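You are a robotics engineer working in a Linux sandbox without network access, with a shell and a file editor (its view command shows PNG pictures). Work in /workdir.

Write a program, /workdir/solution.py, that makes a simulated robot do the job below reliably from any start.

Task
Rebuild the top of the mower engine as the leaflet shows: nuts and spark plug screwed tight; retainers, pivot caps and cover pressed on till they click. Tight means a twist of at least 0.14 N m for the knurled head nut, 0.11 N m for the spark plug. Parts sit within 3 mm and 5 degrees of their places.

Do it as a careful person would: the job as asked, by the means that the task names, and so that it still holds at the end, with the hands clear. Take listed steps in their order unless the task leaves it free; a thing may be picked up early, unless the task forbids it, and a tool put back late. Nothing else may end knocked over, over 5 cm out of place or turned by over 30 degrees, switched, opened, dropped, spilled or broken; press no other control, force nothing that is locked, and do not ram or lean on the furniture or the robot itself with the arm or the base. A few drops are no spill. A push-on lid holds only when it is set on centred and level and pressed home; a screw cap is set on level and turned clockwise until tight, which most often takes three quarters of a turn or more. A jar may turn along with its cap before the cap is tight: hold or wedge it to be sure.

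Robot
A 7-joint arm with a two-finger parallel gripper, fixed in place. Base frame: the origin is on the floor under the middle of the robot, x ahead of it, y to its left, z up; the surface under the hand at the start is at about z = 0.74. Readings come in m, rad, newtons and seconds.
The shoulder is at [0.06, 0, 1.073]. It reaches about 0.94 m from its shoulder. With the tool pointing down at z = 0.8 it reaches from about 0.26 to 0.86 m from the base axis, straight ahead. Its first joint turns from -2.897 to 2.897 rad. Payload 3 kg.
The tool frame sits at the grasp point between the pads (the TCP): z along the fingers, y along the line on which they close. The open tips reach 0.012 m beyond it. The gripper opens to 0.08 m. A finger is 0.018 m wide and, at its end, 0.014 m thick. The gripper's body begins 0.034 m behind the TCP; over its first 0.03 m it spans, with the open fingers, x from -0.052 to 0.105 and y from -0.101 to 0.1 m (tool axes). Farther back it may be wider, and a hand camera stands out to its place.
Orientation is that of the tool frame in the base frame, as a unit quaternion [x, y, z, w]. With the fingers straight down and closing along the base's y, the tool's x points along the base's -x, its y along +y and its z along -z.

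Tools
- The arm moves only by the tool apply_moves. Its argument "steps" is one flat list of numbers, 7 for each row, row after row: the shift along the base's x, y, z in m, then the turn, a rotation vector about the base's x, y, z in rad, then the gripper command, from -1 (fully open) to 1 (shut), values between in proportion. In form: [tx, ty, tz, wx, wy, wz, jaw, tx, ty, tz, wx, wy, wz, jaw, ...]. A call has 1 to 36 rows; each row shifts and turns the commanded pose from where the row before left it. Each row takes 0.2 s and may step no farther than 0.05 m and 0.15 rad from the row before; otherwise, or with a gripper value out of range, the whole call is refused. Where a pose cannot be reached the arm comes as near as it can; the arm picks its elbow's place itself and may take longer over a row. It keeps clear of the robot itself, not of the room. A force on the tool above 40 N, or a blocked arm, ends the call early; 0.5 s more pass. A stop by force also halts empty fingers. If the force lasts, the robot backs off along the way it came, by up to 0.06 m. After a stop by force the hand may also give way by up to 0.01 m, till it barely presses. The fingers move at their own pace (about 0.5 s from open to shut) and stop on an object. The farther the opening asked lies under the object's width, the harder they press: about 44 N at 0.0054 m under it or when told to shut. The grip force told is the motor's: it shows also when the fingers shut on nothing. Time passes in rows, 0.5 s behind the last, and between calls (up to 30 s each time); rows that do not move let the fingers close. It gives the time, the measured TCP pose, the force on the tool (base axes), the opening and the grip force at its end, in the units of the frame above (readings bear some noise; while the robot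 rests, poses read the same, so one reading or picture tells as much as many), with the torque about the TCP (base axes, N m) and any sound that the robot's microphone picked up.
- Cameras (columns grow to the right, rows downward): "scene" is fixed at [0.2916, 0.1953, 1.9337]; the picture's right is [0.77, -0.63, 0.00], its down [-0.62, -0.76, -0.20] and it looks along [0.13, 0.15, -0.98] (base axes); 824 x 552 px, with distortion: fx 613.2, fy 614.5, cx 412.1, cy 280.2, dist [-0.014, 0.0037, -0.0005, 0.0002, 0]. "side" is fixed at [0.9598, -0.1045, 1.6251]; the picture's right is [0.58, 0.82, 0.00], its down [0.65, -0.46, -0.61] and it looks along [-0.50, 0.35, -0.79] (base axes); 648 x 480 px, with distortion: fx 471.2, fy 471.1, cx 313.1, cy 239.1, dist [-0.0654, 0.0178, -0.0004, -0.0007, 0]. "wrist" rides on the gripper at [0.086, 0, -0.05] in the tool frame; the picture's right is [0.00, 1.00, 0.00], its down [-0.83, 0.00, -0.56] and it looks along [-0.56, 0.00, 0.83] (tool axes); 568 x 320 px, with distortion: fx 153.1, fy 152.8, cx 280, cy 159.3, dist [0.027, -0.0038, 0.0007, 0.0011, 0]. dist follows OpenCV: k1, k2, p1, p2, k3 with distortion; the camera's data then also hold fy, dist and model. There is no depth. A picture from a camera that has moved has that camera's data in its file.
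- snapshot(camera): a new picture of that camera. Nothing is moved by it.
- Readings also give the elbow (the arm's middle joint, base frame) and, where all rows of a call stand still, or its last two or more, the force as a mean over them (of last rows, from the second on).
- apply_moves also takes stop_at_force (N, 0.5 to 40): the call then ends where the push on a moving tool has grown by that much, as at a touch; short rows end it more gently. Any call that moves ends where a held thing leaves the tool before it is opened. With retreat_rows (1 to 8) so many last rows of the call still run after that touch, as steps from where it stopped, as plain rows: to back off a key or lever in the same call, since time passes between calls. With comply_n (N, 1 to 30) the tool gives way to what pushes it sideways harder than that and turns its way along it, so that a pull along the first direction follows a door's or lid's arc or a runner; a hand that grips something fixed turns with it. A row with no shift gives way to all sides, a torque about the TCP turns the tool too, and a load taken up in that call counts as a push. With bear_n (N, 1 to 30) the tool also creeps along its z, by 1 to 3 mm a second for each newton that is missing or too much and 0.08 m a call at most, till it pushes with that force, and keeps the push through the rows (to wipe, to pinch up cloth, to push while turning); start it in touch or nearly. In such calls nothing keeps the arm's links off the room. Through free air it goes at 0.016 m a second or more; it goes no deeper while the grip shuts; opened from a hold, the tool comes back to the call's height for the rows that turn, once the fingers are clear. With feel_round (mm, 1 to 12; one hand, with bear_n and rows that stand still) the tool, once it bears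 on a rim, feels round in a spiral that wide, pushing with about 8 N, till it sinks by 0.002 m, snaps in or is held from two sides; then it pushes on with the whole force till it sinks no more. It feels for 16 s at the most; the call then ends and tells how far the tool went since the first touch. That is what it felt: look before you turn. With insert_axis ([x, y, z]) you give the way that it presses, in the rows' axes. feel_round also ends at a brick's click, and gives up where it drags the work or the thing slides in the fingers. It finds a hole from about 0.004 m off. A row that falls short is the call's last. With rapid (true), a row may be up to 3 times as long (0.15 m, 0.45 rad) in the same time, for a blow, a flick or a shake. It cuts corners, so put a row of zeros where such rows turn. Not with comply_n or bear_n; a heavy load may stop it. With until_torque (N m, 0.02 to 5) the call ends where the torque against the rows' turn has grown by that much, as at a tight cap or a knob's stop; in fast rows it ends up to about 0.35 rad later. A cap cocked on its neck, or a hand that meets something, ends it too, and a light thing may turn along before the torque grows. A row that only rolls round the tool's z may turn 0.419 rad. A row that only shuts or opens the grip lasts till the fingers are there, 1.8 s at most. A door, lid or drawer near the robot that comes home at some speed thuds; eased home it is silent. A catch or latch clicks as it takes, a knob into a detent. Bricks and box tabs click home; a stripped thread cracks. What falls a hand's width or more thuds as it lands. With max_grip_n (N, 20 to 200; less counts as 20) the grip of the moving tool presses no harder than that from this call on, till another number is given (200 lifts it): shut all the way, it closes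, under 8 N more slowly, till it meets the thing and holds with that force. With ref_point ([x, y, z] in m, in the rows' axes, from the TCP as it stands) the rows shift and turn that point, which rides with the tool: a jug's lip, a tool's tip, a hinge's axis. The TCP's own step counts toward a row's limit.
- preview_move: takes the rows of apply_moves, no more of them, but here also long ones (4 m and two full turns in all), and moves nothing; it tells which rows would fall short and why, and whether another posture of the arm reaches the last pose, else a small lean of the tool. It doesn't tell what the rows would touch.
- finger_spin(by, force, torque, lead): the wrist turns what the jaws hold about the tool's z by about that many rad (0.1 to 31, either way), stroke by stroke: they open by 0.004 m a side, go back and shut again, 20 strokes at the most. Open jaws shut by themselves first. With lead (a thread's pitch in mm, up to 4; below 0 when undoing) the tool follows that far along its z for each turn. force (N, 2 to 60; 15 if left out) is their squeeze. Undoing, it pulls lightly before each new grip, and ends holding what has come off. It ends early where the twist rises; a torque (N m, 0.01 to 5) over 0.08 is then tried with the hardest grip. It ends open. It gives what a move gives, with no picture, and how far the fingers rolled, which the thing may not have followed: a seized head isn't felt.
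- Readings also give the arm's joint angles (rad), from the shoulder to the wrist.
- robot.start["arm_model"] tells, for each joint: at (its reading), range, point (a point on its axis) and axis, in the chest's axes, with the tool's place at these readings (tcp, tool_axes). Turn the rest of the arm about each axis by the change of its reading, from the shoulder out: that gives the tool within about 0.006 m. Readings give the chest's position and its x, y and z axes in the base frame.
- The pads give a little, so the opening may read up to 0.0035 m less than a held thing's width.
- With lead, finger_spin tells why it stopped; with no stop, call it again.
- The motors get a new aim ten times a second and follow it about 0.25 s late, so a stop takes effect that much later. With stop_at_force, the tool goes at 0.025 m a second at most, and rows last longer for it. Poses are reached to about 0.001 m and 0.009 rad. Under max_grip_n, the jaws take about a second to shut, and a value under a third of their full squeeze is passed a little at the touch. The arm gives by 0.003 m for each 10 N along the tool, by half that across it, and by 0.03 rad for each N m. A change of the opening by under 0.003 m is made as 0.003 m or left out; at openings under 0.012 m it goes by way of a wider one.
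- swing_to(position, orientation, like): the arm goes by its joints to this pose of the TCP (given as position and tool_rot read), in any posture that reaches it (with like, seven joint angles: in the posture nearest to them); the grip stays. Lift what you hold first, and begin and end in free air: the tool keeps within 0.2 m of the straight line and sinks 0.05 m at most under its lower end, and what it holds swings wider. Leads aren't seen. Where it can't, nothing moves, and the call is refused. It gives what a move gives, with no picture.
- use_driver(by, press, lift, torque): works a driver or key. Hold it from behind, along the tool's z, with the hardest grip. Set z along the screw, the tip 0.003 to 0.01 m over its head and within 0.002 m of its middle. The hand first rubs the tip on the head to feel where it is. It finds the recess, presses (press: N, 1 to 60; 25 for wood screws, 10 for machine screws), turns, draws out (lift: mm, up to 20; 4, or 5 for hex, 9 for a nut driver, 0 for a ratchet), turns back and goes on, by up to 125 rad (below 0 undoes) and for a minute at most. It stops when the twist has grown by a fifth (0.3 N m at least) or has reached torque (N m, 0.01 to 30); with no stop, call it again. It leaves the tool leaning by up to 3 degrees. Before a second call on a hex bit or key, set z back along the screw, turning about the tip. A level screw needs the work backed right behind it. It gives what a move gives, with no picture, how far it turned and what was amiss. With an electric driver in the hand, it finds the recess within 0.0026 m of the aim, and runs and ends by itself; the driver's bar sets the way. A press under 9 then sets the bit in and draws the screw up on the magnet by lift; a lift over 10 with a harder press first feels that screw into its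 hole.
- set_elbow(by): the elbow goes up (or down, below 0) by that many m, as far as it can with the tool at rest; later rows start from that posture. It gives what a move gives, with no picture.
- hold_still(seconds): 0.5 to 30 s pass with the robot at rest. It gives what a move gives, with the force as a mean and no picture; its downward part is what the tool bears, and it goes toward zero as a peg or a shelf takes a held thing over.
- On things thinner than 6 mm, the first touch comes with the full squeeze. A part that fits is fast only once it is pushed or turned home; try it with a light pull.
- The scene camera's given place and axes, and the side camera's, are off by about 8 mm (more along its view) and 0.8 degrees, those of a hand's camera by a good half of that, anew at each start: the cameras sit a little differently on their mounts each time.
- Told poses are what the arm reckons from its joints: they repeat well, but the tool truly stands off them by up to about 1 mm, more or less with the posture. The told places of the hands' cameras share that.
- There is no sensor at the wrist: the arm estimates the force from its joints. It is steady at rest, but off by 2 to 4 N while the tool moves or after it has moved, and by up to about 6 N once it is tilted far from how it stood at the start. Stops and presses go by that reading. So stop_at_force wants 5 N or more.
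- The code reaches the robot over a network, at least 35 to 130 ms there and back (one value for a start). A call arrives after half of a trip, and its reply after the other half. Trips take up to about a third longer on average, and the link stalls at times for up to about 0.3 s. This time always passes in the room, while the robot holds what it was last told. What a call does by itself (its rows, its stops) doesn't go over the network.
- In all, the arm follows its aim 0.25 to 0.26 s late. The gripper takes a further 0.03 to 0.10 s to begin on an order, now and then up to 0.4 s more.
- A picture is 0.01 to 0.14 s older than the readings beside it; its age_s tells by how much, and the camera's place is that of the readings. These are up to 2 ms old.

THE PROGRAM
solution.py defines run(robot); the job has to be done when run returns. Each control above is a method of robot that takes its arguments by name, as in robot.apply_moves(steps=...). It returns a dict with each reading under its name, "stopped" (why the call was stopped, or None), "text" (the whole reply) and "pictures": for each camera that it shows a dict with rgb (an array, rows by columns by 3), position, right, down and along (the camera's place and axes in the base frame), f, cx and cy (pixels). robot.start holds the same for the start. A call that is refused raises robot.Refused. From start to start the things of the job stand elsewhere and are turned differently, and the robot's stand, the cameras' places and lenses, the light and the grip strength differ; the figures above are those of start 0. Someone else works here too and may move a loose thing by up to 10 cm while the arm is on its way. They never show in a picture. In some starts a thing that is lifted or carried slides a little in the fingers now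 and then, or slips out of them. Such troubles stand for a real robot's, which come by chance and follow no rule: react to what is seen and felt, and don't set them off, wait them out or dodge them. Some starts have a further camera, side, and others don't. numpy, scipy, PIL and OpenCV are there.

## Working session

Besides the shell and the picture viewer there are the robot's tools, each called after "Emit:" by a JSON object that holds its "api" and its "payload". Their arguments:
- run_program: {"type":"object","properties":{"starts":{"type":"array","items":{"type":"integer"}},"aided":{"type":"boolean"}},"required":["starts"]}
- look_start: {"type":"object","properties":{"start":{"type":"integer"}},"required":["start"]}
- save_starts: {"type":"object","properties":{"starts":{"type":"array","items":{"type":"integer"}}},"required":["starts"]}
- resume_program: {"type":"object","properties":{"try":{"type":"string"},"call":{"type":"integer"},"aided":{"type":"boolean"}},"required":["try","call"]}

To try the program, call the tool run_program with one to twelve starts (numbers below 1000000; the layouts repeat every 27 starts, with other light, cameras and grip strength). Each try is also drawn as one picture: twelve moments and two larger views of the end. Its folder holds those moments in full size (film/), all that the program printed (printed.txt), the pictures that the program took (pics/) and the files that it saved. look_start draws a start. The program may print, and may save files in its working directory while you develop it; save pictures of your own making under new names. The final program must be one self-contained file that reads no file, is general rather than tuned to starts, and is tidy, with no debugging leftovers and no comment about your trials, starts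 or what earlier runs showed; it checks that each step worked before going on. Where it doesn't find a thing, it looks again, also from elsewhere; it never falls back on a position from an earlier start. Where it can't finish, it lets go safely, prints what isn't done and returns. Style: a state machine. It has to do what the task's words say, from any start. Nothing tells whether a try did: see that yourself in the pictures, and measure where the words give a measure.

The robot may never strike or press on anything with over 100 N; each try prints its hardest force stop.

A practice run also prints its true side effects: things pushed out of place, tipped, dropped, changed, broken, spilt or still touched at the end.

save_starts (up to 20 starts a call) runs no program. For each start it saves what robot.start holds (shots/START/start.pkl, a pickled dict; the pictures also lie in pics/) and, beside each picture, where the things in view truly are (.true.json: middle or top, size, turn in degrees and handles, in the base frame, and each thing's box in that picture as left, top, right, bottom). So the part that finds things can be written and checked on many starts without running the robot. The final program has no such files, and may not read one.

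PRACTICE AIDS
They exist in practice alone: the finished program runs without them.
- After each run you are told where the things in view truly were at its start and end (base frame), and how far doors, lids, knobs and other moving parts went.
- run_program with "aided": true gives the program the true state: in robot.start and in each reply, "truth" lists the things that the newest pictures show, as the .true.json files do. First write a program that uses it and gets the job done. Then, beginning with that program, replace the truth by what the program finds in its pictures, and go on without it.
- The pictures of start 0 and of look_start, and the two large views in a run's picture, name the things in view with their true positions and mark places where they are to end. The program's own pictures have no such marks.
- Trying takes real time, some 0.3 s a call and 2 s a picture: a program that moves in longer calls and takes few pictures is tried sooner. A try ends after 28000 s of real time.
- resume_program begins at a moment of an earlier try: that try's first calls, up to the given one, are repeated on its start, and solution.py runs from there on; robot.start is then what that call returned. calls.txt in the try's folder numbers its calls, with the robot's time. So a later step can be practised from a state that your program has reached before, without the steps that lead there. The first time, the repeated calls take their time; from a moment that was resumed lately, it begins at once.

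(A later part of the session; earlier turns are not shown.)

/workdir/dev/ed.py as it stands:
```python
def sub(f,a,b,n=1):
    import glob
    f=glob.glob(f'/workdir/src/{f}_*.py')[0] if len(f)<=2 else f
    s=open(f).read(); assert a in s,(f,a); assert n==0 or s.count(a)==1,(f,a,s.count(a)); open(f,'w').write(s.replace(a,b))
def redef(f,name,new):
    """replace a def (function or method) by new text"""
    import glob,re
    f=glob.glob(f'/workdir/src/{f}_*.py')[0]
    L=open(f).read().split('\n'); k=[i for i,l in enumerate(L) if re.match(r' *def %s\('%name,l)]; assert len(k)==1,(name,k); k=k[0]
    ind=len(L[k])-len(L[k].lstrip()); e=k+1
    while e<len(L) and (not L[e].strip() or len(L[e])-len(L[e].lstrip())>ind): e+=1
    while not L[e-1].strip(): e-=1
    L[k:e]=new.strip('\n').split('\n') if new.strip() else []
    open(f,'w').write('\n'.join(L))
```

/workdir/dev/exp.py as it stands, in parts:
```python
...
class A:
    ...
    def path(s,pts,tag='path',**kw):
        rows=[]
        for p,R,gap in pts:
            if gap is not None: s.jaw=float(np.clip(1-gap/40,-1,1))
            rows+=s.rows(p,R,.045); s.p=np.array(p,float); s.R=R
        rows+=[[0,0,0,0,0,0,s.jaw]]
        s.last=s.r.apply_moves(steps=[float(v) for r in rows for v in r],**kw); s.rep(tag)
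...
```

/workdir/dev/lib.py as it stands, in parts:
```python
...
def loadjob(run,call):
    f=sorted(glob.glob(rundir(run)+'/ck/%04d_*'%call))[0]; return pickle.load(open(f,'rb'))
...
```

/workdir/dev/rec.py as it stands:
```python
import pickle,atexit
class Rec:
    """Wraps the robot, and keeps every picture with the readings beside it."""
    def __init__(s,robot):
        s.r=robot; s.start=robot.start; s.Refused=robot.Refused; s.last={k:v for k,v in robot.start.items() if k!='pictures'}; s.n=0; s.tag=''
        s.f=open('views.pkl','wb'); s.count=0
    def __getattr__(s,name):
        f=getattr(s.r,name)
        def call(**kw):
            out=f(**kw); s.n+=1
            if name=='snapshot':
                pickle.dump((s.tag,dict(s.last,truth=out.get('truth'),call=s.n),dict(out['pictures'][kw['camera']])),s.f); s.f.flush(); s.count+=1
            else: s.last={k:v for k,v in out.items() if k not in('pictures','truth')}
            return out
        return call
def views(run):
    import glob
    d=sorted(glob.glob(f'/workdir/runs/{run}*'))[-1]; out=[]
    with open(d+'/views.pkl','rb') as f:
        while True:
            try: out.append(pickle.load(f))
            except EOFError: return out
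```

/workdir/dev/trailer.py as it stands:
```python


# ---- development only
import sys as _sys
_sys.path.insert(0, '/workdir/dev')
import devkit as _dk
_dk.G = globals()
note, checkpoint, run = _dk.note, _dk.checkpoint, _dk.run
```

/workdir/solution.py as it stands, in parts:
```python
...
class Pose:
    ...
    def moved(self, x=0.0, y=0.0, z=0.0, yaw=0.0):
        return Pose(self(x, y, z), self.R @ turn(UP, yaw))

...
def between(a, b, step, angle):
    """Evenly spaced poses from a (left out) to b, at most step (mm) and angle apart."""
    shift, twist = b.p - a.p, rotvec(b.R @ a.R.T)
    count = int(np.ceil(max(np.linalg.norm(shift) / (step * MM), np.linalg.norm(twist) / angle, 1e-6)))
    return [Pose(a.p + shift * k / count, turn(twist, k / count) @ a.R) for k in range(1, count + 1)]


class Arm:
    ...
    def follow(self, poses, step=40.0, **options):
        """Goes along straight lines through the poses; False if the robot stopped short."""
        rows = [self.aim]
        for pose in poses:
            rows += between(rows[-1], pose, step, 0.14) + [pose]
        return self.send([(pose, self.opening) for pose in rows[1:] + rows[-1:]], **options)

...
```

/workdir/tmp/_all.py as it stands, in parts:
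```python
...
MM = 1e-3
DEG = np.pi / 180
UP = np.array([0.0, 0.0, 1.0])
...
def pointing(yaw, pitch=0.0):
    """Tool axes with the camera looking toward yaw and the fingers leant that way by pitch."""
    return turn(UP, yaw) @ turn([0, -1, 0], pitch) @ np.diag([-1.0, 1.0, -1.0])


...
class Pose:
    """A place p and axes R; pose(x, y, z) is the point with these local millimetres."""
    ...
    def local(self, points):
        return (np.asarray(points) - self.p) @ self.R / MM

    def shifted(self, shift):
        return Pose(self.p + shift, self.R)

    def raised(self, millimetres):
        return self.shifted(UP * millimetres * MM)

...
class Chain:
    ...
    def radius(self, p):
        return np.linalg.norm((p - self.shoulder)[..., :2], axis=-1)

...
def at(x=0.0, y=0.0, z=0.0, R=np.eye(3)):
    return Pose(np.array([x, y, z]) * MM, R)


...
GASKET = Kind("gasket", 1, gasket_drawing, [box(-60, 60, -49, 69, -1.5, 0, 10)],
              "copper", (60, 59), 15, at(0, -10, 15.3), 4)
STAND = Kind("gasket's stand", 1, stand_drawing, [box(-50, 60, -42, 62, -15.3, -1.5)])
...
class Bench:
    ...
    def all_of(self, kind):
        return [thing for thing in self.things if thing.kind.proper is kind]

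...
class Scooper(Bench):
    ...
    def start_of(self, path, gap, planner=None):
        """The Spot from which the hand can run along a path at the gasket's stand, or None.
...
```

```bash
cd /workdir; cat src/ik_gasket.py; dev/n.sh 063_start22 245 260; dev/n.sh 063_start14 198 216;  dev/n.sh 063_start19 186 195
```

```text
# ------------------------------------------------------------------------------------------------
# Taking the gasket. It is wider than the jaws and lies on two rails, so it is tipped up with one
# finger, its far edge caught behind the far rail, until it can be pinched by its faces.
# ------------------------------------------------------------------------------------------------

SCOOP = 52 * DEG        # how steeply the fingers point down when they scoop
SLANTS = np.array([0, 15]) * DEG
CLEAR = -34.5           # the shift on its stand at which the gasket can be tipped up
RAIL_GAP = 56.0         # of the fingers when they come at a rail, one of them pushing the gasket


def scooping(stand, lean, slant, gap=80.0):
    """The tool that has the gasket's near edge on its lower pad when the gasket leans this much.

    slant swings the wrist toward the robot.
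    """
    R = (stand.R @ turn([np.sin(lean), 0, np.cos(lean)], slant) @ turn([0, 1, 0], SCOOP - 90 * DEG)
         @ pointing(90 * DEG))
    edge = stand(30 - 119 * np.cos(lean), 10 - 8 * np.sign(slant), 119 * np.sin(lean) - 8.3)
    pad = [9 * np.sign(slant), -np.sign(R[2, 1]) * gap / 2, 0]
    return Pose(edge - R @ pad * MM, R)


def scoop_path(stand, slant):
    """The way of the open hand down beside the gasket, under its edge and up."""
    path = [scooping(stand, lean * DEG, slant) for lean in (6.7, *range(8, 54, 2))]
    beside = path[0].shifted(stand.R @ [-22, 0, 1.6] * MM)
    return [beside.raised(45), beside] + path


def scooped(slant):
    """The gasket as it comes to lie in the hand."""
    leaning = at(30, 0, -8.3, turn([0, 1, 0], SCOOP)) @ at(-59, 0, 0.75)
    return Thing(GASKET, scooping(at(), SCOOP, slant, 0).inverse() @ leaning)


def slide_path(way, hold, lead=28):
    """The way of the hand down before the stand, onto a rail's end and on with the stand."""
    before = way[0].moved(y=-lead) @ hold
    return [before.raised(50), before] + [pose @ hold for pose in way]


class Scooper(Bench):
    def __init__(self, robot):
        super().__init__(robot)
        self.slants = SLANTS    # those from which the gasket can be mounted
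        self.scenes = [self.arm.overview()]     # pictures of the room's camera
        self.stand_moves = []   # (way, hold) for each time that the stand has been slid

    def start_of(self, path, gap, planner=None):
        """The Spot from which the hand can run along a path at the gasket's stand, or None.

        With a planner of its own it is asked ahead of time, and leaves the arm some reach to spare.
        """
        bend, planner = (0.9, planner) if planner else (0.68, self.planner)
        but = self.all_of(GASKET) + self.all_of(STAND)
        return planner.first(path[:1], gap, suits=lambda pose, joints: joints[3] > bend and planner.passes(
            pose, joints, path[1:], gap, but) is not None)

    def plan_scoop(self, stand):
        """(way, hold, slant): how to slide the stand, if at all, so that the scoop can be made."""
        planner = Planner(self.chain, self.level, self.fixed)
        solids = solids_of(thing for thing in self.fixed if thing is not stand)
        for slant in self.slants:
            if self.start_of(scoop_path(stand.pose, slant), 80, planner):
                return [], None, slant
        for slant, angle, pull, aside in itertools.product(self.slants, range(0, 100, 20), (50, 90), (0, 30, -30)):
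            there = stand.pose.moved(aside, -pull)
            way = [stand.pose] + [there.spun(a * DEG, there(0, 10)) for a in range(0, angle + 1, 10)]
            rim = np.array([pose.points(slab(-60, 60, -40, 91, -10, 0, 10)) for pose in way[1:]])
            if room(solids, rim, np.zeros(1)).min() < 8 or not self.start_of(scoop_path(way[-1], slant), 80, planner):
                continue
            for x, pitch in itertools.product((-35, 35), (0, 12)):
                hold = at(x, -38, -11.3, pointing(90 * DEG, pitch * DEG)) @ at(z=-12)
                if self.start_of(slide_path(way, hold), RAIL_GAP, planner):
                    return way, hold, slant
        raise Trouble("the gasket cannot be scooped up")

    def scoop_room(self, stand, way, hold, slant):
        """(centres, radii) of balls that cover what the hand, the arm and the gasket will sweep."""
        sweeps = self.sweep(scoop_path((way or [stand.pose])[-1], slant), 80)
        if way:
            rim = lattice(np.linspace(-55, 55, 5), np.linspace(-45, 85, 6), (-8,), 12)
            sweeps += [(np.array([pose.points(rim[:, :3]) for pose in way]), rim[:, 3]),
                       *self.sweep(slide_path(way, hold), RAIL_GAP)]
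        return sweeps

    def slide_stand(self, way, hold, lead=28):
        """Takes the stand by the near end of a rail and slides it over the table."""
        arm, (stand,) = self.arm, self.all_of(STAND)
        path = slide_path(way, hold, lead)
        spot = self.start_of(path, RAIL_GAP)
        if spot is None:
            raise Trouble("there is no room to slide the gasket's stand")
        self.travel(spot, RAIL_GAP)
        arm.settle(path[1].raised(16))
        if arm.touch(path[1], 8, 5) or arm.touch(way[0].moved(y=2) @ hold, 10):
            raise Trouble("the fingers met something on their way to the gasket's stand")
        arm.glide(path[2])
        arm.grip(arm.SHUT)
        note("rail", gap=arm.gap)
        if not 6 < arm.gap < 13:
            raise Trouble("the fingers did not close on the stand's rail")
        if not arm.follow(path[3:], 8):
            raise Trouble("the gasket's stand met something")
        stand.pose = way[-1]
        arm.grip(24)
        arm.glide(way[-1].moved(y=-5) @ hold, way[-1].moved(y=-5, z=50) @ hold, step=15)

    def return_stand(self):
        while self.stand_moves:
            way, hold = self.stand_moves.pop()
            self.slide_stand([self.all_of(STAND)[0].pose] + way[-2::-1], at(y=10) @ hold, 0)

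    def measure_gasket(self, gasket, stand):
        """Looks how the gasket lies on its stand, and where that stands."""
        azimuth = self.chain.azimuth(stand.pose.p)
        view = self.view_from(
            [Pose(stand.pose(-15, 10, 85), pointing(stand.pose.yaw + 90 * DEG))]
            + [Pose(stand.pose(-15, 10, 95) - back * MM * heading(azimuth), pointing(azimuth)) for back in (0, 30, 60)])
        if view is None:
            raise Trouble("the gasket is out of reach")
        if stand.pose is gasket.pose:
            seen = self.sight(gasket)
            if not seen:
                self.search(gasket)
            stand.pose = gasket.pose
            return seen
        for thing, freedom in ((gasket, FREE), (stand, FLAT)):
            level = Pose.flat(*thing.pose.p[:2], stand.pose.p[2], thing.pose.yaw)
            poses = [level.moved(x, y, 0, yaw * DEG) for x in np.arange(-21, 22, 1.5)
                     for y in np.arange(-12, 13, 2) for yaw in range(-9, 10, 3)]
            rows = thing.kind.drawing(thing.pose.local(view.camera.p))
            found = fit([view], thing.kind.drawing, poses[np.argmax(contrast(view, poses, rows, thing.kind.colour))], freedom)
            note("measure", thing.kind.name, match=found.match, seen=found.seen, at=thing.pose.local(found.pose.p), turn=rotvec(thing.pose.R.T @ found.pose.R) / DEG)
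            if found.match > 0.5:
                thing.pose = found.pose
            elif thing is gasket:
                self.search(gasket)
                return False
            view = view.without(gasket.solids)
            view.paint(view.open, gasket.pose.points(ring(0, 0, 0, 31.5)), 1.0)
        return True

    def shift_gasket(self, gasket, stand):
        """Works the gasket along its stand till it is square and its far edge just clear of the far rail."""
        for _ in range(12):
            if self.measure_gasket(gasket, stand):
                twist = wrap(stand.pose.yaw - gasket.pose.yaw)
                askew = min(40 * abs(twist), 2)
                left = np.array([CLEAR - askew, 0, 0]) - stand.pose.local(gasket.pose.p) * [1, 1, 0]
                note("offset", left=left, yaw=-twist / DEG, tilt=gasket.pose.tilt / DEG)
                if not (-125 < left[0] < 58 and abs(left[1]) < 70):
                    raise Trouble("the gasket is off its stand")
                if abs(twist) > 6.5 * DEG and abs(left[1]) < 20 and -50 < left[0] < 20:
                    self.drag_gasket(gasket, stand, np.zeros(3), np.clip(1.2 * twist, -0.35, 0.35))
                elif -3 < left[0] < 3.5 - askew and abs(left[1]) < 7:
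                    return
                elif left[0] < 3.5 - askew or gasket.pose.tilt > 4 * DEG or not self.push_gasket(gasket, stand, left):
                    self.drag_gasket(gasket, stand, left)
        raise Trouble("the gasket does not slide on its stand")

    def drag_gasket(self, gasket, stand, left, twist=0.0):
        """Strokes the gasket with the finger tips; it follows them part of the way.

        One that is perched on a single rail is stroked over that rail, which holds it level.
        """
        arm, (x, y, _) = self.arm, stand.pose.local(gasket.pose.p)
        perched, gap = not CLEAR - 6 < x < 22, 56.0 if twist else arm.SHUT
        stroke = stand.pose.R @ left * min(1.2, (22 if perched else 50) / (np.linalg.norm(left) + 1e-9)) * MM
        place = stand.pose(np.copysign(35, x), 10 + y / 2, 12) + stroke / 2 if perched else stand.pose(-30, 10, 12)
        for yaw in (0, 180, 20, 160) if twist else (90, 60, 120, 30, 150, 0, 180):
            end = Pose(place, pointing(stand.pose.yaw + yaw * DEG + twist / 2))
            start = end.shifted(-stroke).spun(-twist)
            spot = self.start_of([start.raised(30), start, end], gap)
            if spot:
                break
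        else:
            raise Trouble("the gasket is out of reach")
        self.travel(spot, gap)
        arm.settle(start.raised(9 + 3 * perched))
        if not arm.touch(start.raised(-4), 5):
            raise Trouble("the fingers did not find the gasket")
        note("gasket touch", above=self.above(end))
        down = min(self.above(end), 0.5) - 0.8
        arm.follow(between(start.raised(down), end.raised(down), 3, 0.04) if twist else [start.raised(down), end.raised(down)], 3)
        gasket.pose = gasket.pose.shifted(0.7 * stroke).spun(0.5 * twist)
        arm.glide(arm.aim.raised(15))

    def push_gasket(self, gasket, stand, left):
        """Pushes the gasket back by its near edge with the side of a finger, if that can be reached."""
        arm = self.arm
        end = Pose(stand.pose(CLEAR - 60 - 14.5, 10 - left[1], -2), pointing(stand.pose.yaw + 90 * DEG))
        start = end.shifted(stand.pose.R @ [-left[0] - 8, 0, 0] * MM)
        spot = self.start_of([start.raised(40), start, end], arm.SHUT)
        if spot is None:
            return False
        self.travel(spot, arm.SHUT)
        arm.settle(start.raised(8))
        if arm.touch(start, 6):
            end = end.raised(self.above(end) + 0.5)
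        arm.glide(end, step=4)
        gasket.pose = gasket.pose.shifted(stand.pose.R @ [left[0], 0, 0] * MM)
        arm.glide(arm.aim.shifted(stand.pose.R @ [-5, 0, 0] * MM), start.raised(40))
        return True

    def take_gasket(self, gasket):
        arm, (stand,) = self.arm, self.all_of(STAND)
        self.shift_gasket(gasket, stand)
        middle = stand.pose.moved(0, stand.pose.local(gasket.pose.p)[1])
        for slant in self.slants:
            path = scoop_path(middle, slant)
            spot = self.start_of(path, 80)
            if spot:
                break
        else:
            raise Trouble("there is no room to scoop the gasket up")
        self.travel(spot, 80)
        arm.settle(path[1], 10)
        if arm.touch(path[2], 7) or not arm.send([(pose, 80.0) for pose in path[3:] + path[-1:]]):
            raise Trouble("the finger did not get under the gasket")
        view = arm.look()
        found = max((fit([view], gasket_drawing, middle @ at(x, 0, -8.3, turn([0, 1, 0], lean * DEG)) @ at(-60, 0, 1.5),
                         FREE, (5, 4, 3, 2, 1.5, 1.5)) for x, lean in ((30, 53), (33, 52), (36, 51), (39, 49), (42, 48), (46, 47))),
                    key=lambda found: found.match)
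        seen = arm.pose.inverse() @ found.pose
        note("leaning", slant=slant / DEG, match=found.match, seen=found.seen, edge=seen(-60, 10) / MM, turn=rotvec(middle.R.T @ found.pose.R) / DEG, foot=middle.local(found.pose(60, 10)))
        if found.match < 0.5:
            arm.send([(pose, 80.0) for pose in path[:0:-1]])
            raise Trouble("the gasket did not tip up")
        inward = unit(seen.R[:, 0] * [1, 0, 1])
        deeper = np.clip(seen(-60, 10) @ inward + 1 * MM, 0, 14 * MM) * inward
        arm.send([(scooping(middle, SCOOP, slant, gap) @ Pose(deeper), gap) for gap in range(72, 0, -8)])
        arm.grip(arm.SHUT)
        note("pinch", gap=arm.gap)
        if arm.gap < 0.15:
            raise Trouble("the fingers did not close on the gasket")
        straighten = turn(np.cross(seen.R[:, 2], [0, np.sign(seen.R[1, 2]), 0]), 1)
        pose = Pose(seen(-60, 10) * [1, 0, 1] - deeper, straighten @ seen.R).moved(60, -10, 0.75)
        note("held", tcp=pose.local(np.zeros(3)))
        self.loose.remove(gasket)
        self.hold(GASKET, Grasp(pose.inverse(), pose.inverse(), 1.5, 10), pose)
        arm.glide(arm.aim.raised(40), step=10)
        self.scenes = [*self.scenes, arm.overview()]

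    def measure_held_gasket(self):
        """The hand's camera sees the held gasket edge on, so the room's camera measures it."""
        view, hand = self.arm.overview(), self.arm.pose
        aimed = max((aim_at_deck(scene, self.deck) for scene in self.scenes), key=lambda found: found.match)
        view.mount, pose = aimed.mount, hand @ self.load.pose
        poses = [pose.moved(x, y).spun(angle * DEG, hand.p) for x in np.arange(-4.5, 10, 1.5)
                 for y in np.arange(-4.5, 5, 1.5) for angle in range(-12, 13)]
        rows = gasket_drawing(pose.local(view.camera.p))
        found = fit([view], gasket_drawing, poses[np.argmax(contrast(view, poses, rows, GASKET.colour))],
                    (0.003, 0.003, 0.0003, 0, 0, 0.03), (2, 1.5, 1.5))
        note("held gasket", aimed=aimed.match, match=found.match, at=pose.local(found.pose.p), turn=wrap(found.pose.yaw - pose.yaw) / DEG, steep=unit(view.camera.p - pose.p)[2])
        if aimed.match > 0.65 and found.match > 0.65 and unit(view.camera.p - pose.p)[2] > 0.45:
            self.load.pose = hand.inverse() @ found.pose


[245 v39 t482] form cover tilt=0.00 match=0.98 seen=1.00
[245 v39 t482] form cover tilt=90.0 match=0.27 seen=0.97
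[245 v39 t482] form cover tilt=90.0 match=0.53 seen=1.00
[245 v39 t482] form cover tilt=180.0 match=0.50 seen=0.99
[245 v39 t482] form cover tilt=159.5 match=0.28 seen=0.99
[245 v39 t482] form cover tilt=151.7 match=0.46 seen=1.00
[245 v39 t482] TIPUP True [np.float64(0.0)]
[249 v40 t492] sight cover match=1.00 seen=1.00 share=0.85 moved=0.46
[253 v40 t499] grip cover gap=67.0 force=35.6 miss=(0.01,0.00,0.10) cost=0.00
[257 v40 t508] !! {'stopped': 'the held thing left the tool
[257 v40 t508] TROUBLE a swing was stopped
[259 v40 t512] !! {'heard': 'thud, thud'}
[259 v40 t512] == DONE head
[198 v36 t365] measure gasket match=0.85 seen=1.00 at=(-0.49,0.21,0.84) turn=(-0.27,-4.6,0.22)
[198 v36 t365] measure gasket's stand match=0.78 seen=0.54 at=(-0.11,0.15,0.00) turn=(0.00,0.00,-0.07)
[198 v36 t365] offset left=(-64.5,-2.2,0.00) yaw=-0.01 tilt=4.6
[198 v36 t365] TROUBLE the gasket is out of reach 
[198 v36 t365] == RECOVER gasket
[199 v36 t369] == FETCH gasket
[201 v37 t370] measure gasket match=0.88 seen=1.00 at=(-0.12,-0.22,-0.04) turn=(-0.11,0.01,0.02)
[201 v37 t370] measure gasket's stand match=0.80 seen=0.54 at=(-0.09,-0.11,0.00) turn=(0.00,0.00,0.11)
[201 v37 t370] offset left=(-64.5,-2.0,0.00) yaw=-0.10 tilt=4.6
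[201 v37 t370] TROUBLE the gasket is out of reach 
[201 v37 t370] == FINISH gasket
[207 v38 t382] sight cover match=0.95 seen=1.00 share=0.87 moved=1.93
[213 v38 t391] grip cover gap=66.8 force=34.9 miss=(-0.20,0.00,-0.20) cost=0.00
[214 v38 t393] !! {'stopped': 'stopped in row 6: the held thing left the tool
[214 v38 t393] TROUBLE the arm was stopped on its way
[216 v38 t397] TROUBLE not enough values to unpack (expected 1, got 0)
[186 v34 t332] grip cover gap=20.4 force=32.6 miss=(-0.20,0.00,0.27) cost=35.3
[191 v34 t345] !! {'stopped': 'stopped in row 8: the held thing left the tool
[191 v34 t345] TROUBLE the arm was stopped on its way
[193 v34 t350] TROUBLE not enough values to unpack (expected 1, got 0)
[194 v34 t353] == DONE head
```

```bash
cd /workdir; cat src/a_base.py | head -150; ls runs/063_start14/ck; cat tmp/c3.py; cat dev/lib.py | head -80
```

```text
"""Rebuilds the top of a mower engine: gasket, head, nuts, plug, valve gear and cover.

Lengths are metres in the robot's base frame, except for the drawings of the parts and of the
hand, which are in millimetres. The engine's frame has its origin in the middle of the bore, +y
toward the push rod holes and +z up; the gasket and the head use the same frame.
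"""
import itertools
from contextlib import suppress
from copy import copy
from dataclasses import dataclass, field, replace
from enum import Enum, auto
from functools import partial

import cv2
import numpy as np
from scipy import ndimage
from scipy.spatial.transform import Rotation

MM = 1e-3
DEG = np.pi / 180
UP = np.array([0.0, 0.0, 1.0])


class Trouble(Exception):
    """A step did not work; the state machine decides what comes next."""


# ------------------------------------------------------------------------------------------------
# Poses
# ------------------------------------------------------------------------------------------------

def turn(axis, angle):
    return Rotation.from_rotvec(np.multiply(axis, angle)).as_matrix()


def rotvec(matrix):
    return Rotation.from_matrix(matrix).as_rotvec()


def wrap(angle, period=2 * np.pi):
    return (angle + period / 2) % period - period / 2


def unit(v):
    return np.asarray(v, float) / (np.linalg.norm(v, axis=-1, keepdims=True) + 1e-12)


def heading(angle):
    return np.array([np.cos(angle), np.sin(angle), 0.0])


def pointing(yaw, pitch=0.0):
    """Tool axes with the camera looking toward yaw and the fingers leant that way by pitch."""
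    return turn(UP, yaw) @ turn([0, -1, 0], pitch) @ np.diag([-1.0, 1.0, -1.0])


def bearing(R):
    """The yaw toward which the camera of a tool with these axes looks."""
    return Pose(UP, R @ pointing(0).T).yaw


class Pose:
    """A place p and axes R; pose(x, y, z) is the point with these local millimetres."""

    def __init__(self, p, R=np.eye(3)):
        self.p, self.R = np.array(p, float), np.array(R, float)

    @staticmethod
    def flat(x, y, z, yaw=0.0):
        return Pose([x, y, z], turn(UP, yaw))

    @property
    def yaw(self):
        return np.arctan2(self.R[1, 0] - self.R[0, 1], self.R[0, 0] + self.R[1, 1])

    @property
    def tilt(self):
        return np.arccos(np.clip(self.R[2, 2], -1, 1))

    def __call__(self, x=0.0, y=0.0, z=0.0):
        return self.p + self.R @ [x, y, z] * MM

    def __matmul__(self, other):
        return Pose(self.p + self.R @ other.p, self.R @ other.R)

    def inverse(self):
        return Pose(-self.R.T @ self.p, self.R.T)

    def points(self, local):
        return self.p + np.asarray(local) @ self.R.T * MM

    def local(self, points):
        return (np.asarray(points) - self.p) @ self.R / MM

    def shifted(self, shift):
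        return Pose(self.p + shift, self.R)

    def raised(self, millimetres):
        return self.shifted(UP * millimetres * MM)

    def moved(self, x=0.0, y=0.0, z=0.0, yaw=0.0):
        return Pose(self(x, y, z), self.R @ turn(UP, yaw))

    def level(self):
        return Pose(self.p, turn(UP, self.yaw))

    def spun(self, angle, about=None):
        """Turned about the upright line through a point, or through its own place."""
        about = self.p if about is None else about
        return Pose(about + turn(UP, angle) @ (self.p - about), turn(UP, angle) @ self.R)


def apart(a, b):
    """Horizontal distance in millimetres."""
    return float(np.linalg.norm((np.asarray(a) - b)[:2])) / MM


0065_LOCATE.pkl
0065_PREPARE.pkl
0099_FETCH.pkl
0131_RECOVER.pkl
0135_PREPARE.pkl
0154_FETCH.pkl
0158_RECOVER.pkl
0159_FETCH.pkl
0159_PREPARE.pkl
0161_RECOVER.pkl
0162_SURVEY.pkl
0194_FETCH.pkl
0194_PREPARE.pkl
0198_RECOVER.pkl
0199_FETCH.pkl
0199_PREPARE.pkl
0201_FINISH.pkl
0217_DONE.pkl
import sys,time; sys.path.insert(0,'/workdir/dev')
from lib import *
for run,call in (('062_start0',154),('062_start3',140),('062_start9',138),('062_start10',127),('062_start13',220)):
    job=loadjob(run,call); c,=job.all_of(COVER)
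    c.kind=[k for k in FALLEN if k.proper is COVER and k.half==c.kind.half][0]
    t0=time.time(); job.chain.effort=0
    print(run,c.kind.half,bool(job.plan_pick(c,tipping_grasps(c.kind))),bool(job.plan_pick(c,plain_grasps(c.kind))),time.time()-t0)
import glob,os,sys,pickle
sys.path.insert(0,'/workdir/dev')
_src=''.join(open(f).read() for f in sorted(glob.glob('/workdir/src/*.py')))
open('/workdir/tmp/_all.py','w').write(_src)
exec(compile(_src,'/workdir/tmp/_all.py','exec'))
from u import load,truth,grid
def handof(r): return Pose(r['position'],Rotation.from_quat(r['tool_rot']).as_matrix())
def u8(a): return np.clip(a,0,255).astype(np.uint8)
def label(im,t,xy=(4,16),c=(255,255,0),s=.55): cv2.putText(im,str(t),tuple(int(v) for v in xy),0,s,c,1,cv2.LINE_AA); return im
from rec import views as rawviews
def getviews(run,tag=None,mount=None):
    return [View(p,mount,handof(r),r['finger_gap']*1000) for t,r,p in rawviews(run) if tag is None or t==tag]
def overlay(v,drawing,pose,half=90,size=400,c=(0,0,0)):
    cw=pose(*c); eye=v.camera.p; d=np.linalg.norm(cw-eye); az=(cw-eye)/d; ax=unit(v.camera.R[:,0]-az*(az@v.camera.R[:,0])); ay=np.cross(az,ax)
    a=(np.arange(size)-(size-1)/2)*2*half*MM/size; U,W=np.meshgrid(a,a)
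    im=u8(cv2.remap(v.rgb,v.pixels(cw+U[...,None]*ax+W[...,None]*ay).astype(np.float32),None,cv2.INTER_CUBIC))
    if drawing:
        X=pose.points(drawing(pose.local(eye))[:,:3])-eye
        for q in np.stack([X@ax,X@ay],1)/(X@az)[:,None]*d*size/2/(half*MM)+(size-1)/2: cv2.circle(im,tuple(int(t*16) for t in q),14,(0,255,0),-1,cv2.LINE_AA,4)
    return im
SURVEY={}
for _d in sorted(glob.glob('/workdir/runs/03[789]_*')+glob.glob('/workdir/runs/040_*')):
    _s=int(_d.split('start')[1])
    if _s not in (30,40,41): SURVEY[_s%27]=os.path.basename(_d)
def alltruth(L):
    T={}
    for s in (L,L+27):
        if os.path.exists(f'/workdir/shots/{s}'):
            for t in truth(s): T[(t['name'],tuple(np.round(t['centre'],2)))]=t
    return list(T.values())
def calib(L):
    p,R,m=pickle.load(open('/workdir/tmp/cal.pkl','rb'))[L]; return Pose(p,R),m
def survey(L,tags=('survey','over')):
    deck,m=calib(L); return deck,[v for t in tags for v in getviews(SURVEY[L],t,m)]
def plane(deck,x0,x1,y0,y1,z,step):
    X,Y=np.meshgrid(np.arange(x0,x1,step),np.arange(y1,y0,-step)); return deck.points(np.stack([X,Y,X*0+z],-1))
def things(L):
    K={k.name:k for k in (BLOCK,LEAFLET,HOLDER)+LOOSE}
    return [Thing(K[n],Pose(p,R)) for n,p,R in pickle.load(open(f'/workdir/tmp/things{L}.pkl','rb'))]
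import devkit
devkit.G=globals(); note=devkit.note; checkpoint=lambda job:None
KINDS={k.name:k for k in list(globals().values()) if isinstance(k,Kind) and not k.righted}
def rundir(run): return sorted(glob.glob(f'/workdir/runs/{run}*'))[-1]
def loadjob(run,call):
    f=sorted(glob.glob(rundir(run)+'/ck/%04d_*'%call))[0]; return pickle.load(open(f,'rb'))
def shots(run):
    out=[]
    for t,r,p in rawviews(run):
        c=r['ctx']; v=View(p,c and c['mount'],handof(r),r['finger_gap']*1000); v.tag=t; v.call=r['call']; v.truth=r['truth']
        v.step=v.load=None
        if c:
            v.deck=c['deck'] and Pose(*c['deck']); v.load=c['load'] and Thing(KINDS[c['load'][0]],Pose(*c['load'][1:])); v.step=STEPS[-c['step']] if c['step'] else None
            v.things=[Thing(KINDS[n],Pose(a,b)) for n,a,b,m in c['things']]; v.mounted=[t for t,e in zip(v.things,c['things']) if e[3]]
        out.append(v)
    return out
def full(v,drawing=None,pose=None,k=2.5):
    im=cv2.resize(u8(v.rgb),None,fx=k,fy=k,interpolation=cv2.INTER_CUBIC)
    if drawing:
        for q in v.pixels(pose.points(drawing(pose.local(v.camera.p))[:,:3])): cv2.circle(im,tuple(int(t*16) for t in (q+.5)*k-.5),20,(0,255,0),-1,cv2.LINE_AA,4)
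    return im
```

```bash
cd /workdir; cat > tmp/g1.py <<'E'
import sys,time; sys.path.insert(0,'/workdir/dev')
from lib import *
job=loadjob('063_start14',154); stand,=job.all_of(STAND); g,=job.all_of(GASKET)
print(stand.pose.local(g.pose.p), job.deck.local(stand.pose.p), (stand.pose.yaw-job.deck.yaw)/DEG, job.chain.radius(stand.pose.p))
left=np.array([-64.5,-2,0]); stroke=stand.pose.R@left*22/65*MM
place=stand.pose(35,10,0)+stroke/2
for pitch in (0,-20,20,-35):
  out=[]
  for yaw in range(0,360,30):
    end=Pose(place+9*abs(np.sin(pitch*DEG))*MM*UP,pointing(stand.pose.yaw+yaw*DEG,pitch*DEG))@at(z=-12)
    start=end.shifted(-stroke); job.chain.effort=0
    out.append(int(bool(job.start_of([start.raised(30),start,end],0))))
  print(pitch,out)
E
python tmp/g1.py
```

```text
[36.30598051  1.53156246  0.        ] [-211.67680803  -28.55446799 -144.7       ] -6.269035841118804 0.6201668952460551
0 [0, 0, 0, 0, 0, 0, 0, 0, 0, 0, 0, 0]
-20 [0, 0, 0, 0, 0, 1, 0, 1, 1, 0, 0, 0]
20 [0, 1, 1, 0, 0, 0, 0, 0, 0, 0, 0, 1]
-35 [0, 0, 0, 0, 0, 1, 1, 1, 1, 0, 0, 0]
```

```bash
cd /workdir; cat > tmp/e.py <<'E'
import sys; sys.path.insert(0,'/workdir/dev')
from ed import *
sub('ik','''        place = stand.pose(np.copysign(35, x), 10 + y / 2, 12) + stroke / 2 if perched else stand.pose(-30, 10, 12)
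        for yaw in (0, 180, 20, 160) if twist else (90, 60, 120, 30, 150, 0, 180):
            end = Pose(place, pointing(stand.pose.yaw + yaw * DEG + twist / 2))
''','''        place = stand.pose(np.copysign(35, x), 10 + y / 2) + stroke / 2 if perched else stand.pose(-30, 10)
        yaws = (0, 180, 20, 160) if twist else (90, 60, 120, 30, 150, 0, 180, 210)
        for pitch, yaw in itertools.product((0,) if twist else (0, -20, 20), yaws):
            R = pointing(stand.pose.yaw + yaw * DEG + twist / 2, pitch * DEG)
            end = Pose(place, R).moved(-9 * np.sign(pitch), 0, -12)
''')
sub('ik','''        arm.follow(between(start.raised(down), end.raised(down), 3, 0.04) if twist else [start.raised(down), end.raised(down)], 3)
''','''        start, end = start.raised(down), end.raised(down)
        arm.follow(between(start, end, 3, 0.04) if twist else [start, end], 3)
''')
E
python tmp/e.py; rm -f tmp/hook.py tmp/resume.txt; cp -r src tmp/src_064; python dev/build.py final; wc solution.py; python -m pyflakes solution.py 2>&1 | head; awk 'length>120' solution.py | cut -c1-200; grep -n "note(\|checkpoint\|DEVONLY\|__import__\|open(" solution.py; cat dev/build.py
```

```text
2830 lines
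  2829  17252 142412 solution.py
python3.13: No module named pyflakes
        return np.where(outside, xy / np.maximum(1, abs(xy).max(-1, keepdims=True) / 20), bent) * self.focal + self.centre
            found = fit([view], thing.kind.drawing, poses[np.argmax(contrast(view, poses, rows, thing.kind.colour))], freedom)
                         FREE, (5, 4, 3, 2, 1.5, 1.5)) for x, lean in ((30, 53), (33, 52), (36, 51), (39, 49), (42, 48), (46, 47))),
         Step(PLUG, (0, PLUG_Y, -12), (140, 155, 125, 70, 85, 55, 110, 170, 40, 95, 185, 200, 25, 10, 215, -5), 36, 30, 35),
            found = fit(views, head_holes_drawing, self.deck.raised(HEAD_TOP), (0.001, 0.001, 0, 0, 0, 0.01), (3, 2, 1.5))
        held, *slid = (fit([view], load.kind.drawing, pose.raised(-slide), (0.0003, 0.0003, 0.002, 0, 0, 0), (3, 2, 1.5))
        score = contrast(view, poses, rod_tip_drawing(eye)) - contrast(view, poses, flanks(0, 0, 3, -22, -6, eye, 6)) / 2
                found = fit([view], drawing, thing.pose.raised(height), ROUND if step.kind.round else FLAT, (4, 3, 2, 1.5))
        spare = np.minimum(*(planner.rate([tool.shifted(share * (end - start)) for tool, (start, end) in strokes.items()],
336:    def open(self):
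import glob,sys,re
src=''.join(open(f).read() for f in sorted(glob.glob('/workdir/src/*.py')))
if 'final' in sys.argv:
    src=re.sub(r'^ *(note|checkpoint)\(.*\n','',src,flags=re.M)
    src=re.sub(r'^.*# DEVONLY\n','',src,flags=re.M)
else: src+=open('/workdir/dev/trailer.py').read()
compile(src,'solution.py','exec')
open('/workdir/solution.py','w').write(src); print(len(src.split('\n')),'lines')
```

```bash
cd /workdir; cat src/j_skills.py
```

```text
# ------------------------------------------------------------------------------------------------
# Mounting the parts
# ------------------------------------------------------------------------------------------------

@dataclass(eq=False)
class Step:
    kind: Kind
    place: tuple        # of the part's origin, in the frame of the head or else of the deck
    turns: tuple        # yaws that it may have there; for round parts, the tool's bearings
    lift: float         # how far above its place it is lined up
    opening: float      # of the fingers when they let go
    sweep: float = 0.0  # degrees by which the tool turns it clockwise at one go
    frame: Pose = None  # for a place that is not on the engine

    @property
    def on_head(self):
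        return self.kind not in (GASKET, HEAD, NUT)


HEAD_TOP = 35.5
TIGHT = 0.22        # N m: more than nuts and plug need, less than the pads slip at
NUT_TURNS, PLUG_TURNS = 6.3, 4.2
STEPS = [Step(GASKET, (0, 0, 1.5), (0,), 60, 10), Step(HEAD, (0, 0, HEAD_TOP), (0,), 52, 76),
         Step(NUT, (-48, 33, HEAD_TOP), (218, 38), 34, 24, 98),
         Step(NUT, (48, -33, HEAD_TOP), (220, 190, 250, 160, 280), 34, 24, 165),
         Step(NUT, (48, 33, HEAD_TOP), (240, 60), 34, 24, 98),
         Step(NUT, (-48, -33, HEAD_TOP), (220, 190, 250, 160, 280), 34, 24, 165),
         Step(PLUG, (0, PLUG_Y, -12), (140, 155, 125, 70, 85, 55, 110, 170, 40, 95, 185, 200, 25, 10, 215, -5), 36, 30, 35),
         *[Step(SPRING, (x, 0, 0), (90 - 45 * np.sign(x), 270 - 45 * np.sign(x)), 56, 24) for x in SIDES],
         *[Step(RETAINER, (x, 0, 20), (90 - 45 * np.sign(x), 270 - 45 * np.sign(x)), 36, 24) for x in SIDES],
         *[Step(ROD, (x, ROD_Y, 30.5 - ROD_LENGTH), (90, 270), 150, 12) for x in SIDES],
         *[Step(ROCKER, (x, POST_Y, 30.5), (0, 180), 30, 19) for x in SIDES],
         *[Step(CAP, (x, POST_Y, 34.2), (180, 0), 26, 20) for x in SIDES],
         Step(COVER, (0, 26.8, 0), (0, 180), 64, 80)]


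class Fitter(Scooper):
    """Knows how each kind of part is mounted, fastened and checked."""
    turned = 0.0  # DEVONLY

    def __init__(self, robot):
        super().__init__(robot)
        self.fast = False       # whether the part of the present step is known to hold
        self.turned = 0.0       # the turns that it has been given

    def base(self, step):
        if step.frame or not step.on_head:
            return step.frame or self.deck
        heads = [thing.pose for thing in self.mounted if thing.kind is HEAD]
        return heads[0] if heads else self.deck.raised(HEAD_TOP)

    def tool_at(self, step, load, yaw):
        """The tool pose that has the load in its place."""
        place, held = self.base(step).moved(*step.place, yaw), load.pose.inverse()
        if step.kind.round or step.kind in (ROD, PLUG):
            place = place.moved(yaw=-bearing(held.R))
        return place @ held

    def retreat(self, step, tool):
        """Where the tool draws back to after it has let go."""
        if step.kind is GASKET:
            return tool.shifted(self.deck.R @ [-18, -18, 0] * MM)
        return tool @ at(z=-32 if step.kind is PLUG else -50)

    def plan_mount(self, step, load, gap):
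        """(yaw, spot above the place) from which the load can be mounted, or None."""
        planner = self.planner
        slanted = step.kind in (PLUG, ROD) and abs(load.pose.R[2, 2]) < 0.7
        near = () if slanted or step.frame else self.mounted + self.all_of(BLOCK)
        axis = self.base(step)(*step.place)
        tops = {self.tool_at(step, load, yaw * DEG).raised(step.lift): yaw * DEG for yaw in step.turns}

        def suits(top, joints):
            down = top.raised(-step.lift + 4 * (step.kind is PLUG))
            path = [down.spun(-share * step.sweep * DEG, axis) for share in np.linspace(0, 1, 5)]
            path.append(self.retreat(step, path[-1]))
            return planner.passes(top, joints, path, step.opening, near) is not None

        spot = planner.first(list(tops), gap, load, suits)
        return spot and (tops[spot.pose], spot)

    def usable(self, step):
        """A test of whether a grasp lets the hand mount the part."""
        known = {}

        def test(grasp):
            load = Thing(step.kind, grasp.held.inverse())
            key = tuple(np.round(self.tool_at(step, load, 0).points(100 * np.eye(3)), 4).flat)
            if key not in known:
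                known[key] = self.plan_mount(step, load, grasp.width)
            return known[key]

        return test

    def measure_head(self):
        """The head has some play on its studs, so its holes are measured once it is screwed down."""
        head, = self.all_of(HEAD)
        views = [view for yaw in (0, 180) if (view := self.view_of(head.pose(0, 20), 170, -30, (yaw,)))]
        if views:
            found = fit(views, head_holes_drawing, self.deck.raised(HEAD_TOP), (0.001, 0.001, 0, 0, 0, 0.01), (3, 2, 1.5))
            note("head", n=len(views), match=found.match, seen=found.seen, at=self.deck.local(found.pose.p), yaw=wrap(found.pose.yaw - self.deck.yaw) / DEG)
            if found.match > 0.55:
                head.pose = found.pose

    def measure_load(self, view):
        """Sees whether the load has slid down between the fingers."""
        load, pose = self.load, view.hand @ self.load.pose
        held, *slid = (fit([view], load.kind.drawing, pose.raised(-slide), (0.0003, 0.0003, 0.002, 0, 0, 0), (3, 2, 1.5))
                       for slide in range(0, 13, 3))
        found = max(slid, key=lambda found: found.match)
        note("load", load.kind.name, held=held.match, match=found.match, seen=found.seen, slide=(pose.p - found.pose.p)[2] / MM)
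        if found.match > max(held.match + 0.15, 0.45) and found.pose.p[2] < pose.p[2] - 1.5 * MM:
            load.pose = view.hand.inverse() @ pose.raised((found.pose.p - pose.p)[2] / MM)

    def measure_rod(self, view, least):
        """Finds the held rod's tip; the rod stands partly off the pads' middle, partly it leans."""
        pose = view.hand @ self.load.pose
        poses = [pose.shifted(shift * MM) for shift in lattice(*[np.arange(-10, 10.1, 0.8)] * 2, (0,), 0)[:, :3]]
        eye = pose.local(view.camera.p)
        score = contrast(view, poses, rod_tip_drawing(eye)) - contrast(view, poses, flanks(0, 0, 3, -22, -6, eye, 6)) / 2
        found = fit([view], rod_tip_drawing, poses[np.argmax(score)], ROUND, (1.5, 1.5))
        note("rod tip", match=found.match, seen=found.seen, shift=(found.pose.p - pose.p) @ view.hand.R / MM)
        if found.match > least and found.seen > 0.7:
            lean = turn(np.cross(found.pose.p - pose.p, UP), 0.5 / (ROD_LENGTH * MM))
            self.load.pose = view.hand.inverse() @ Pose(found.pose.p, lean @ pose.R)

    def line_up(self, step):
        """Brings the load above its place and measures both; returns the tool's pose at the place."""
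        plan = self.plan_mount(step, self.load, self.arm.gap)
        if plan is None:
            raise Trouble(f"the {step.kind.name} cannot be brought to its place")
        yaw, spot = plan
        self.travel(spot)
        if step.kind is GASKET:
            self.measure_held_gasket()
            return self.tool_at(step, self.load, yaw)
        view = self.arm.look()
        if step.kind is ROD:
            self.measure_rod(view, 0.9 if step.frame else 0.5)
        else:
            self.measure_load(view)
        return self.tool_at(step, self.load, yaw)

    def lower(self, goal, careful, newtons=6.0):
        """Lowers the load till it rests, slowly from a height (mm) on; returns how high it rests."""
        arm = self.arm
        arm.settle(goal.raised(self.above(goal)), 15)
        for _ in range(3):
            height = self.above(goal)
            arm.touch(goal.raised(-5), newtons, careful + 8)
            note("lower", above=self.above(goal), off=goal.local(arm.pose.p)[:2], force=arm.force)
            if arm.dropped:
                raise Trouble(f"the {self.load.kind.name} slipped out of the fingers")
            if self.above(goal) < 2.5 or height - self.above(goal) < 1.5:
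                break
        return self.above(goal)

    def feel_in(self, goal, newtons, **options):
        """Feels round for the hole or the pin that the load has missed."""
        clicked = self.arm.press(newtons, feel_round=3, **options)
        note("feel", above=self.above(goal), off=goal.local(self.arm.pose.p), clicked=clicked)
        return clicked

    def is_fast(self):
        """Tries the load with a light pull."""
        arm = self.arm
        start = arm.aim
        before = arm.pose.p[2]
        arm.follow([start.raised(3)], 1)
        risen = (arm.pose.p[2] - before) / MM
        note("pull", risen=risen, force=arm.force)
        arm.follow([start], 1)
        return risen < 1.5

    def leave(self, step, pose=None):
        """Lets go of the mounted load and draws back."""
        thing = self.let_go(step.opening)
        thing.pose = pose or Pose(self.base(step)(*step.place), thing.pose.level().R)
        self.mounted.append(thing)
        self.arm.glide(self.retreat(step, self.arm.pose), step=12)
        return thing

    # Parts that are only set in place

    def peck(self, goal, rim, depth, spacing):
        """Tries places round the goal till the load passes a rim and goes down to depth (mm above it)."""
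        arm = self.arm
        for shift in np.vstack([ring(0, 0, 0, k * spacing, count) for k, count in enumerate((1, 6, 10, 14))]):
            there = goal.shifted(self.deck.R @ shift * MM)
            arm.settle(there.raised(np.clip(self.above(goal) + 4, rim + 4, rim + 16)), 15)
            if not arm.touch(there.raised(depth), 5) or self.above(goal) < depth + 6:
                return
            note("peck", shift=shift, above=self.above(goal), force=arm.force)
            if arm.dropped:
                raise Trouble(f"the {self.load.kind.name} slipped out of the fingers")
        raise Trouble(f"the {self.load.kind.name} does not go down into its place")

    def mount_gasket(self, step):
        arm = self.arm
        self.peck(self.line_up(step), 44, 18, 1.2)
        thing = self.let_go(step.opening)
        thing.pose = self.deck.moved(*step.place)
        self.mounted.append(thing)
        arm.glide(self.retreat(step, arm.aim), step=4)

    def mount_head(self, step):
        goal = self.line_up(step)
        if self.lower(goal, 48, 9) > 12:
            self.feel_in(goal, 10)
            self.arm.touch(self.arm.aim.raised(-self.above(goal) - 4), 9)
        if self.above(goal) > 12:
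            raise Trouble("the head does not go down over the studs")
        self.leave(step, self.deck.moved(*step.place))

    def mount_spring(self, step):
        goal = self.line_up(step)
        if self.lower(goal, 34) > 12:
            raise Trouble("the spring does not go over the valve")
        self.leave(step)

    def mount_rod(self, step):
        goal = self.line_up(step)
        if self.lower(goal, ROD_LENGTH - 30.5 + 8) > 90:
            self.feel_in(goal, 6, insert_axis=[0.0, 0.0, -1.0])
            self.arm.touch(self.arm.aim.raised(-self.above(goal) - 4), 6)
        if self.above(goal) > 55:
            slid = max(self.above(goal) - (ROD_LENGTH - 30.5), 0) % 10
            self.load.pose = self.load.pose.moved(z=-slid)
            raise Trouble("the push rod does not go into its hole")
        self.leave(step)

    def mount_rocker(self, step):
        goal = self.line_up(step)
        if self.lower(goal, 20) > 3.5:
            self.feel_in(goal, 6)
        if self.above(goal) > 3.5:
            raise Trouble("the rocker does not go over its post")
        self.leave(step)

    # Parts that click home

    def mount_push_fit(self, step):
        arm, name = self.arm, step.kind.name
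        goal = self.line_up(step)
        height = self.lower(goal, {RETAINER: 14, CAP: 17, COVER: 58}[step.kind], 7)
        clicked = arm.snapped
        if height > 3.5:
            clicked |= self.feel_in(goal, 10)
        if self.above(goal) > 4.5 or apart(arm.pose.p, goal.p) > 4.5 and not clicked:
            raise Trouble(f"the {name} does not go on")
        clicked = clicked or arm.press(24) or arm.press(30)
        note("pressed", above=self.above(goal), clicked=clicked, force=arm.force)
        arm.follow([arm.aim.raised(arm.force[2] / 2.5)], 3)
        arm.aim = arm.pose
        if not clicked and not self.is_fast():
            raise Trouble(f"the {name} does not click home")
        self.fast = True
        self.leave(step)

    def fasten_push_fit(self, step, thing):
        """Presses a part home with the finger tips, after it has got away from between them."""
        arm, top = self.arm, max(high[2] for _, high, _ in step.kind.boxes)
        home = Pose(thing.pose(z=top + 12), pointing(self.base(step).yaw + step.turns[0] * DEG))
        self.come_down_on(home.raised(16), 9)
        arm.touch(home, 7)
        if self.above(home) > 3.5 or not (arm.press(24) or arm.press(30) or self.above(home) < 0.8):
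            raise Trouble(f"the {step.kind.name} does not click home")
        arm.glide(arm.aim.raised(50), step=12)

    # Parts that are screwed

    def start_thread(self, step, goal):
        """Turns the load clockwise under a light push till its thread has caught."""
        arm, axis, self.turned = self.arm, self.base(step)(*step.place), 0.0
        for _ in range(3):
            start = arm.aim
            arm.follow([start.raised(-1).spun(-share * step.sweep * DEG, axis) for share in np.linspace(0, 1, 4)])
            arm.follow([arm.aim.raised(1)])
            if self.is_fast():
                return
            arm.follow([start.raised(2).spun(-share * step.sweep * DEG, axis) for share in np.linspace(1, 0, 4)])
            arm.touch(start.raised(-4), 5)
        raise Trouble(f"the {step.kind.name}'s thread does not catch")

    def screw(self, start, sweep, opening, turns, most):
        """Turns a part clockwise, hold after hold, by most turns at the most; True once it is tight.

        The torque reading is noisy, so it counts only when the part has had about the turns that
        its thread takes, and only if it passes TIGHT in several strokes.
        """
        arm, stalls = self.arm, []
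        self.come_down_on(start, opening)
        for _ in range(int(most * 2 * np.pi / sweep)):
            arm.grip(arm.SHUT)
            start = arm.centred(start)
            held = arm.gap > 8
            arm.send(arm.rolls(start, -sweep, arm.SHUT), until_torque=TIGHT)
            if not held or arm.gap < 8 or (arm.stopped and not arm.stalled):
                raise Trouble("the fingers lost their hold while screwing")
            start = arm.centred(start)
            gone = wrap(bearing(start.R) - bearing(arm.pose.R) - sweep / 2) + sweep / 2
            stalls.append(arm.stalled and (2 if gone < 45 * DEG else 1))
            self.turned += sweep / (2 * np.pi)
            note("stall", len(stalls), turned=self.turned, gone=gone / DEG, gap=arm.gap, twist=arm.twist) if arm.stalled else None
            arm.grip(opening)
            if (self.turned > turns and sum(stalls[-4:]) >= 7
                    or self.turned > turns + 1.5 and np.count_nonzero(stalls[-5:]) >= 3):
                return True
            if not arm.send([(start.spun(-gone), opening)] + arm.rolls(start.spun(-gone), gone, opening)):
                raise Trouble("the fingers met something while screwing")
            arm.learn()
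        return False

    def come_down_on(self, tool, opening):
        """Brings the open fingers round a part on the engine."""
        arm = self.arm
        if np.linalg.norm(arm.pose.p - tool.p) > 16 * MM:
            spot = self.planner.first([tool.raised(55)], opening)
            if spot is None:
                raise Trouble("a part on the engine cannot be reached from above")
            self.travel(spot, opening)
        arm.opening = opening
        arm.settle(tool.raised(max(self.above(tool), 0)))
        if self.above(tool) > 2 and arm.touch(tool, 8, 30):
            raise Trouble("the fingers met something on their way down to the engine")
        arm.settle(tool)

    def mount_nut(self, step):
        goal = self.line_up(step)
        if not 4 < self.lower(goal, 13, 5) < 15:
            raise Trouble("the nut does not meet its stud")
        self.start_thread(step, goal)
        self.let_go(step.opening)
        self.mounted.append(Thing(NUT, Pose(self.deck(*step.place), turn(UP, bearing(goal.R)))))

    def fasten_nut(self, step, nut):
        start = Pose(nut.pose(z=25), pointing(nut.pose.yaw))
        if not self.screw(start, step.sweep * DEG, step.opening, NUT_TURNS, 11):
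            raise Trouble("the nut does not come tight")
        self.arm.glide(self.arm.aim.raised(50), step=12)

    def mount_plug(self, step):
        arm = self.arm
        goal = self.line_up(step)
        if self.lower(goal, 20, 5) > 8:
            self.feel_in(goal, 8, insert_axis=[0.0, 0.0, -1.0])
        if self.above(goal) > 8:
            raise Trouble("the spark plug does not go into its hole")
        self.start_thread(step, goal)
        self.leave(step)

    def fasten_plug(self, step, plug):
        """Runs the plug down by its insulator and tightens it by its hexagon, between the valves."""
        planner, sweep = self.planner, 80 * DEG
        tops = [Pose(plug.pose(z=106), pointing(self.base(step).yaw + yaw * DEG)) for yaw in (130, 310)]
        spot = planner.first(tops, 30, suits=lambda top, joints: planner.passes(
            top, joints, [top.raised(-69), top.raised(-69).spun(-sweep)], 30, self.mounted) is not None)
        if spot is None:
            raise Trouble("the spark plug cannot be reached from above")
        self.travel(spot, 22)
        self.screw(Pose(plug.pose(z=51), spot.pose.R), sweep, 20, PLUG_TURNS, 2.7 - self.turned)
        if not self.screw(Pose(plug.pose(z=37), spot.pose.R), sweep, 29, PLUG_TURNS, 5.5):
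            raise Trouble("the spark plug does not come tight")
        self.arm.glide(self.arm.aim.raised(60), step=12)

    def mount(self, step):
        skills = {GASKET: self.mount_gasket, HEAD: self.mount_head, NUT: self.mount_nut, PLUG: self.mount_plug,
                  SPRING: self.mount_spring, ROD: self.mount_rod, ROCKER: self.mount_rocker}
        skills.get(step.kind, self.mount_push_fit)(step)

    def fasten(self, step):
        skills = {NUT: self.fasten_nut, PLUG: self.fasten_plug, RETAINER: self.fasten_push_fit,
                  CAP: self.fasten_push_fit, COVER: self.fasten_push_fit}
        if step.kind in skills and not self.fast:
            skills[step.kind](step, self.mounted[-1])
        self.fast = True

    def inspect(self, step):
        """Looks, from several sides if need be, whether the last part is at its place."""
        thing, arm = self.mounted[-1], self.arm
        drawing = rod_top_drawing if step.kind is ROD else step.kind.drawing
        target = thing.pose(z=ROD_LENGTH * (step.kind is ROD))
        for yaw in (90, 270, 0, 180) if step.kind in (GASKET, HEAD) or not self.fast else (None, 90, 270, 0):
            view = arm.look() if yaw is None else self.view_from(
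                [arm.viewpoint(target, self.deck.yaw + (yaw + more) * DEG, 0, 175) for more in (0, -30, 30)])
            for height in () if view is None else (0,) if self.fast else (0, 3, 6, 9):
                found = fit([view], drawing, thing.pose.raised(height), ROUND if step.kind.round else FLAT, (4, 3, 2, 1.5))
                note("inspect", step.kind.name, yaw, height, match=found.match, seen=found.seen, at=thing.pose.local(found.pose.p), turn=wrap(found.pose.yaw - thing.pose.yaw) / DEG, share=colour_share(view, thing))
                if found.match > 0.55 and apart(found.pose.p, thing.pose.p) < 3.5:
                    return True
        return False
```

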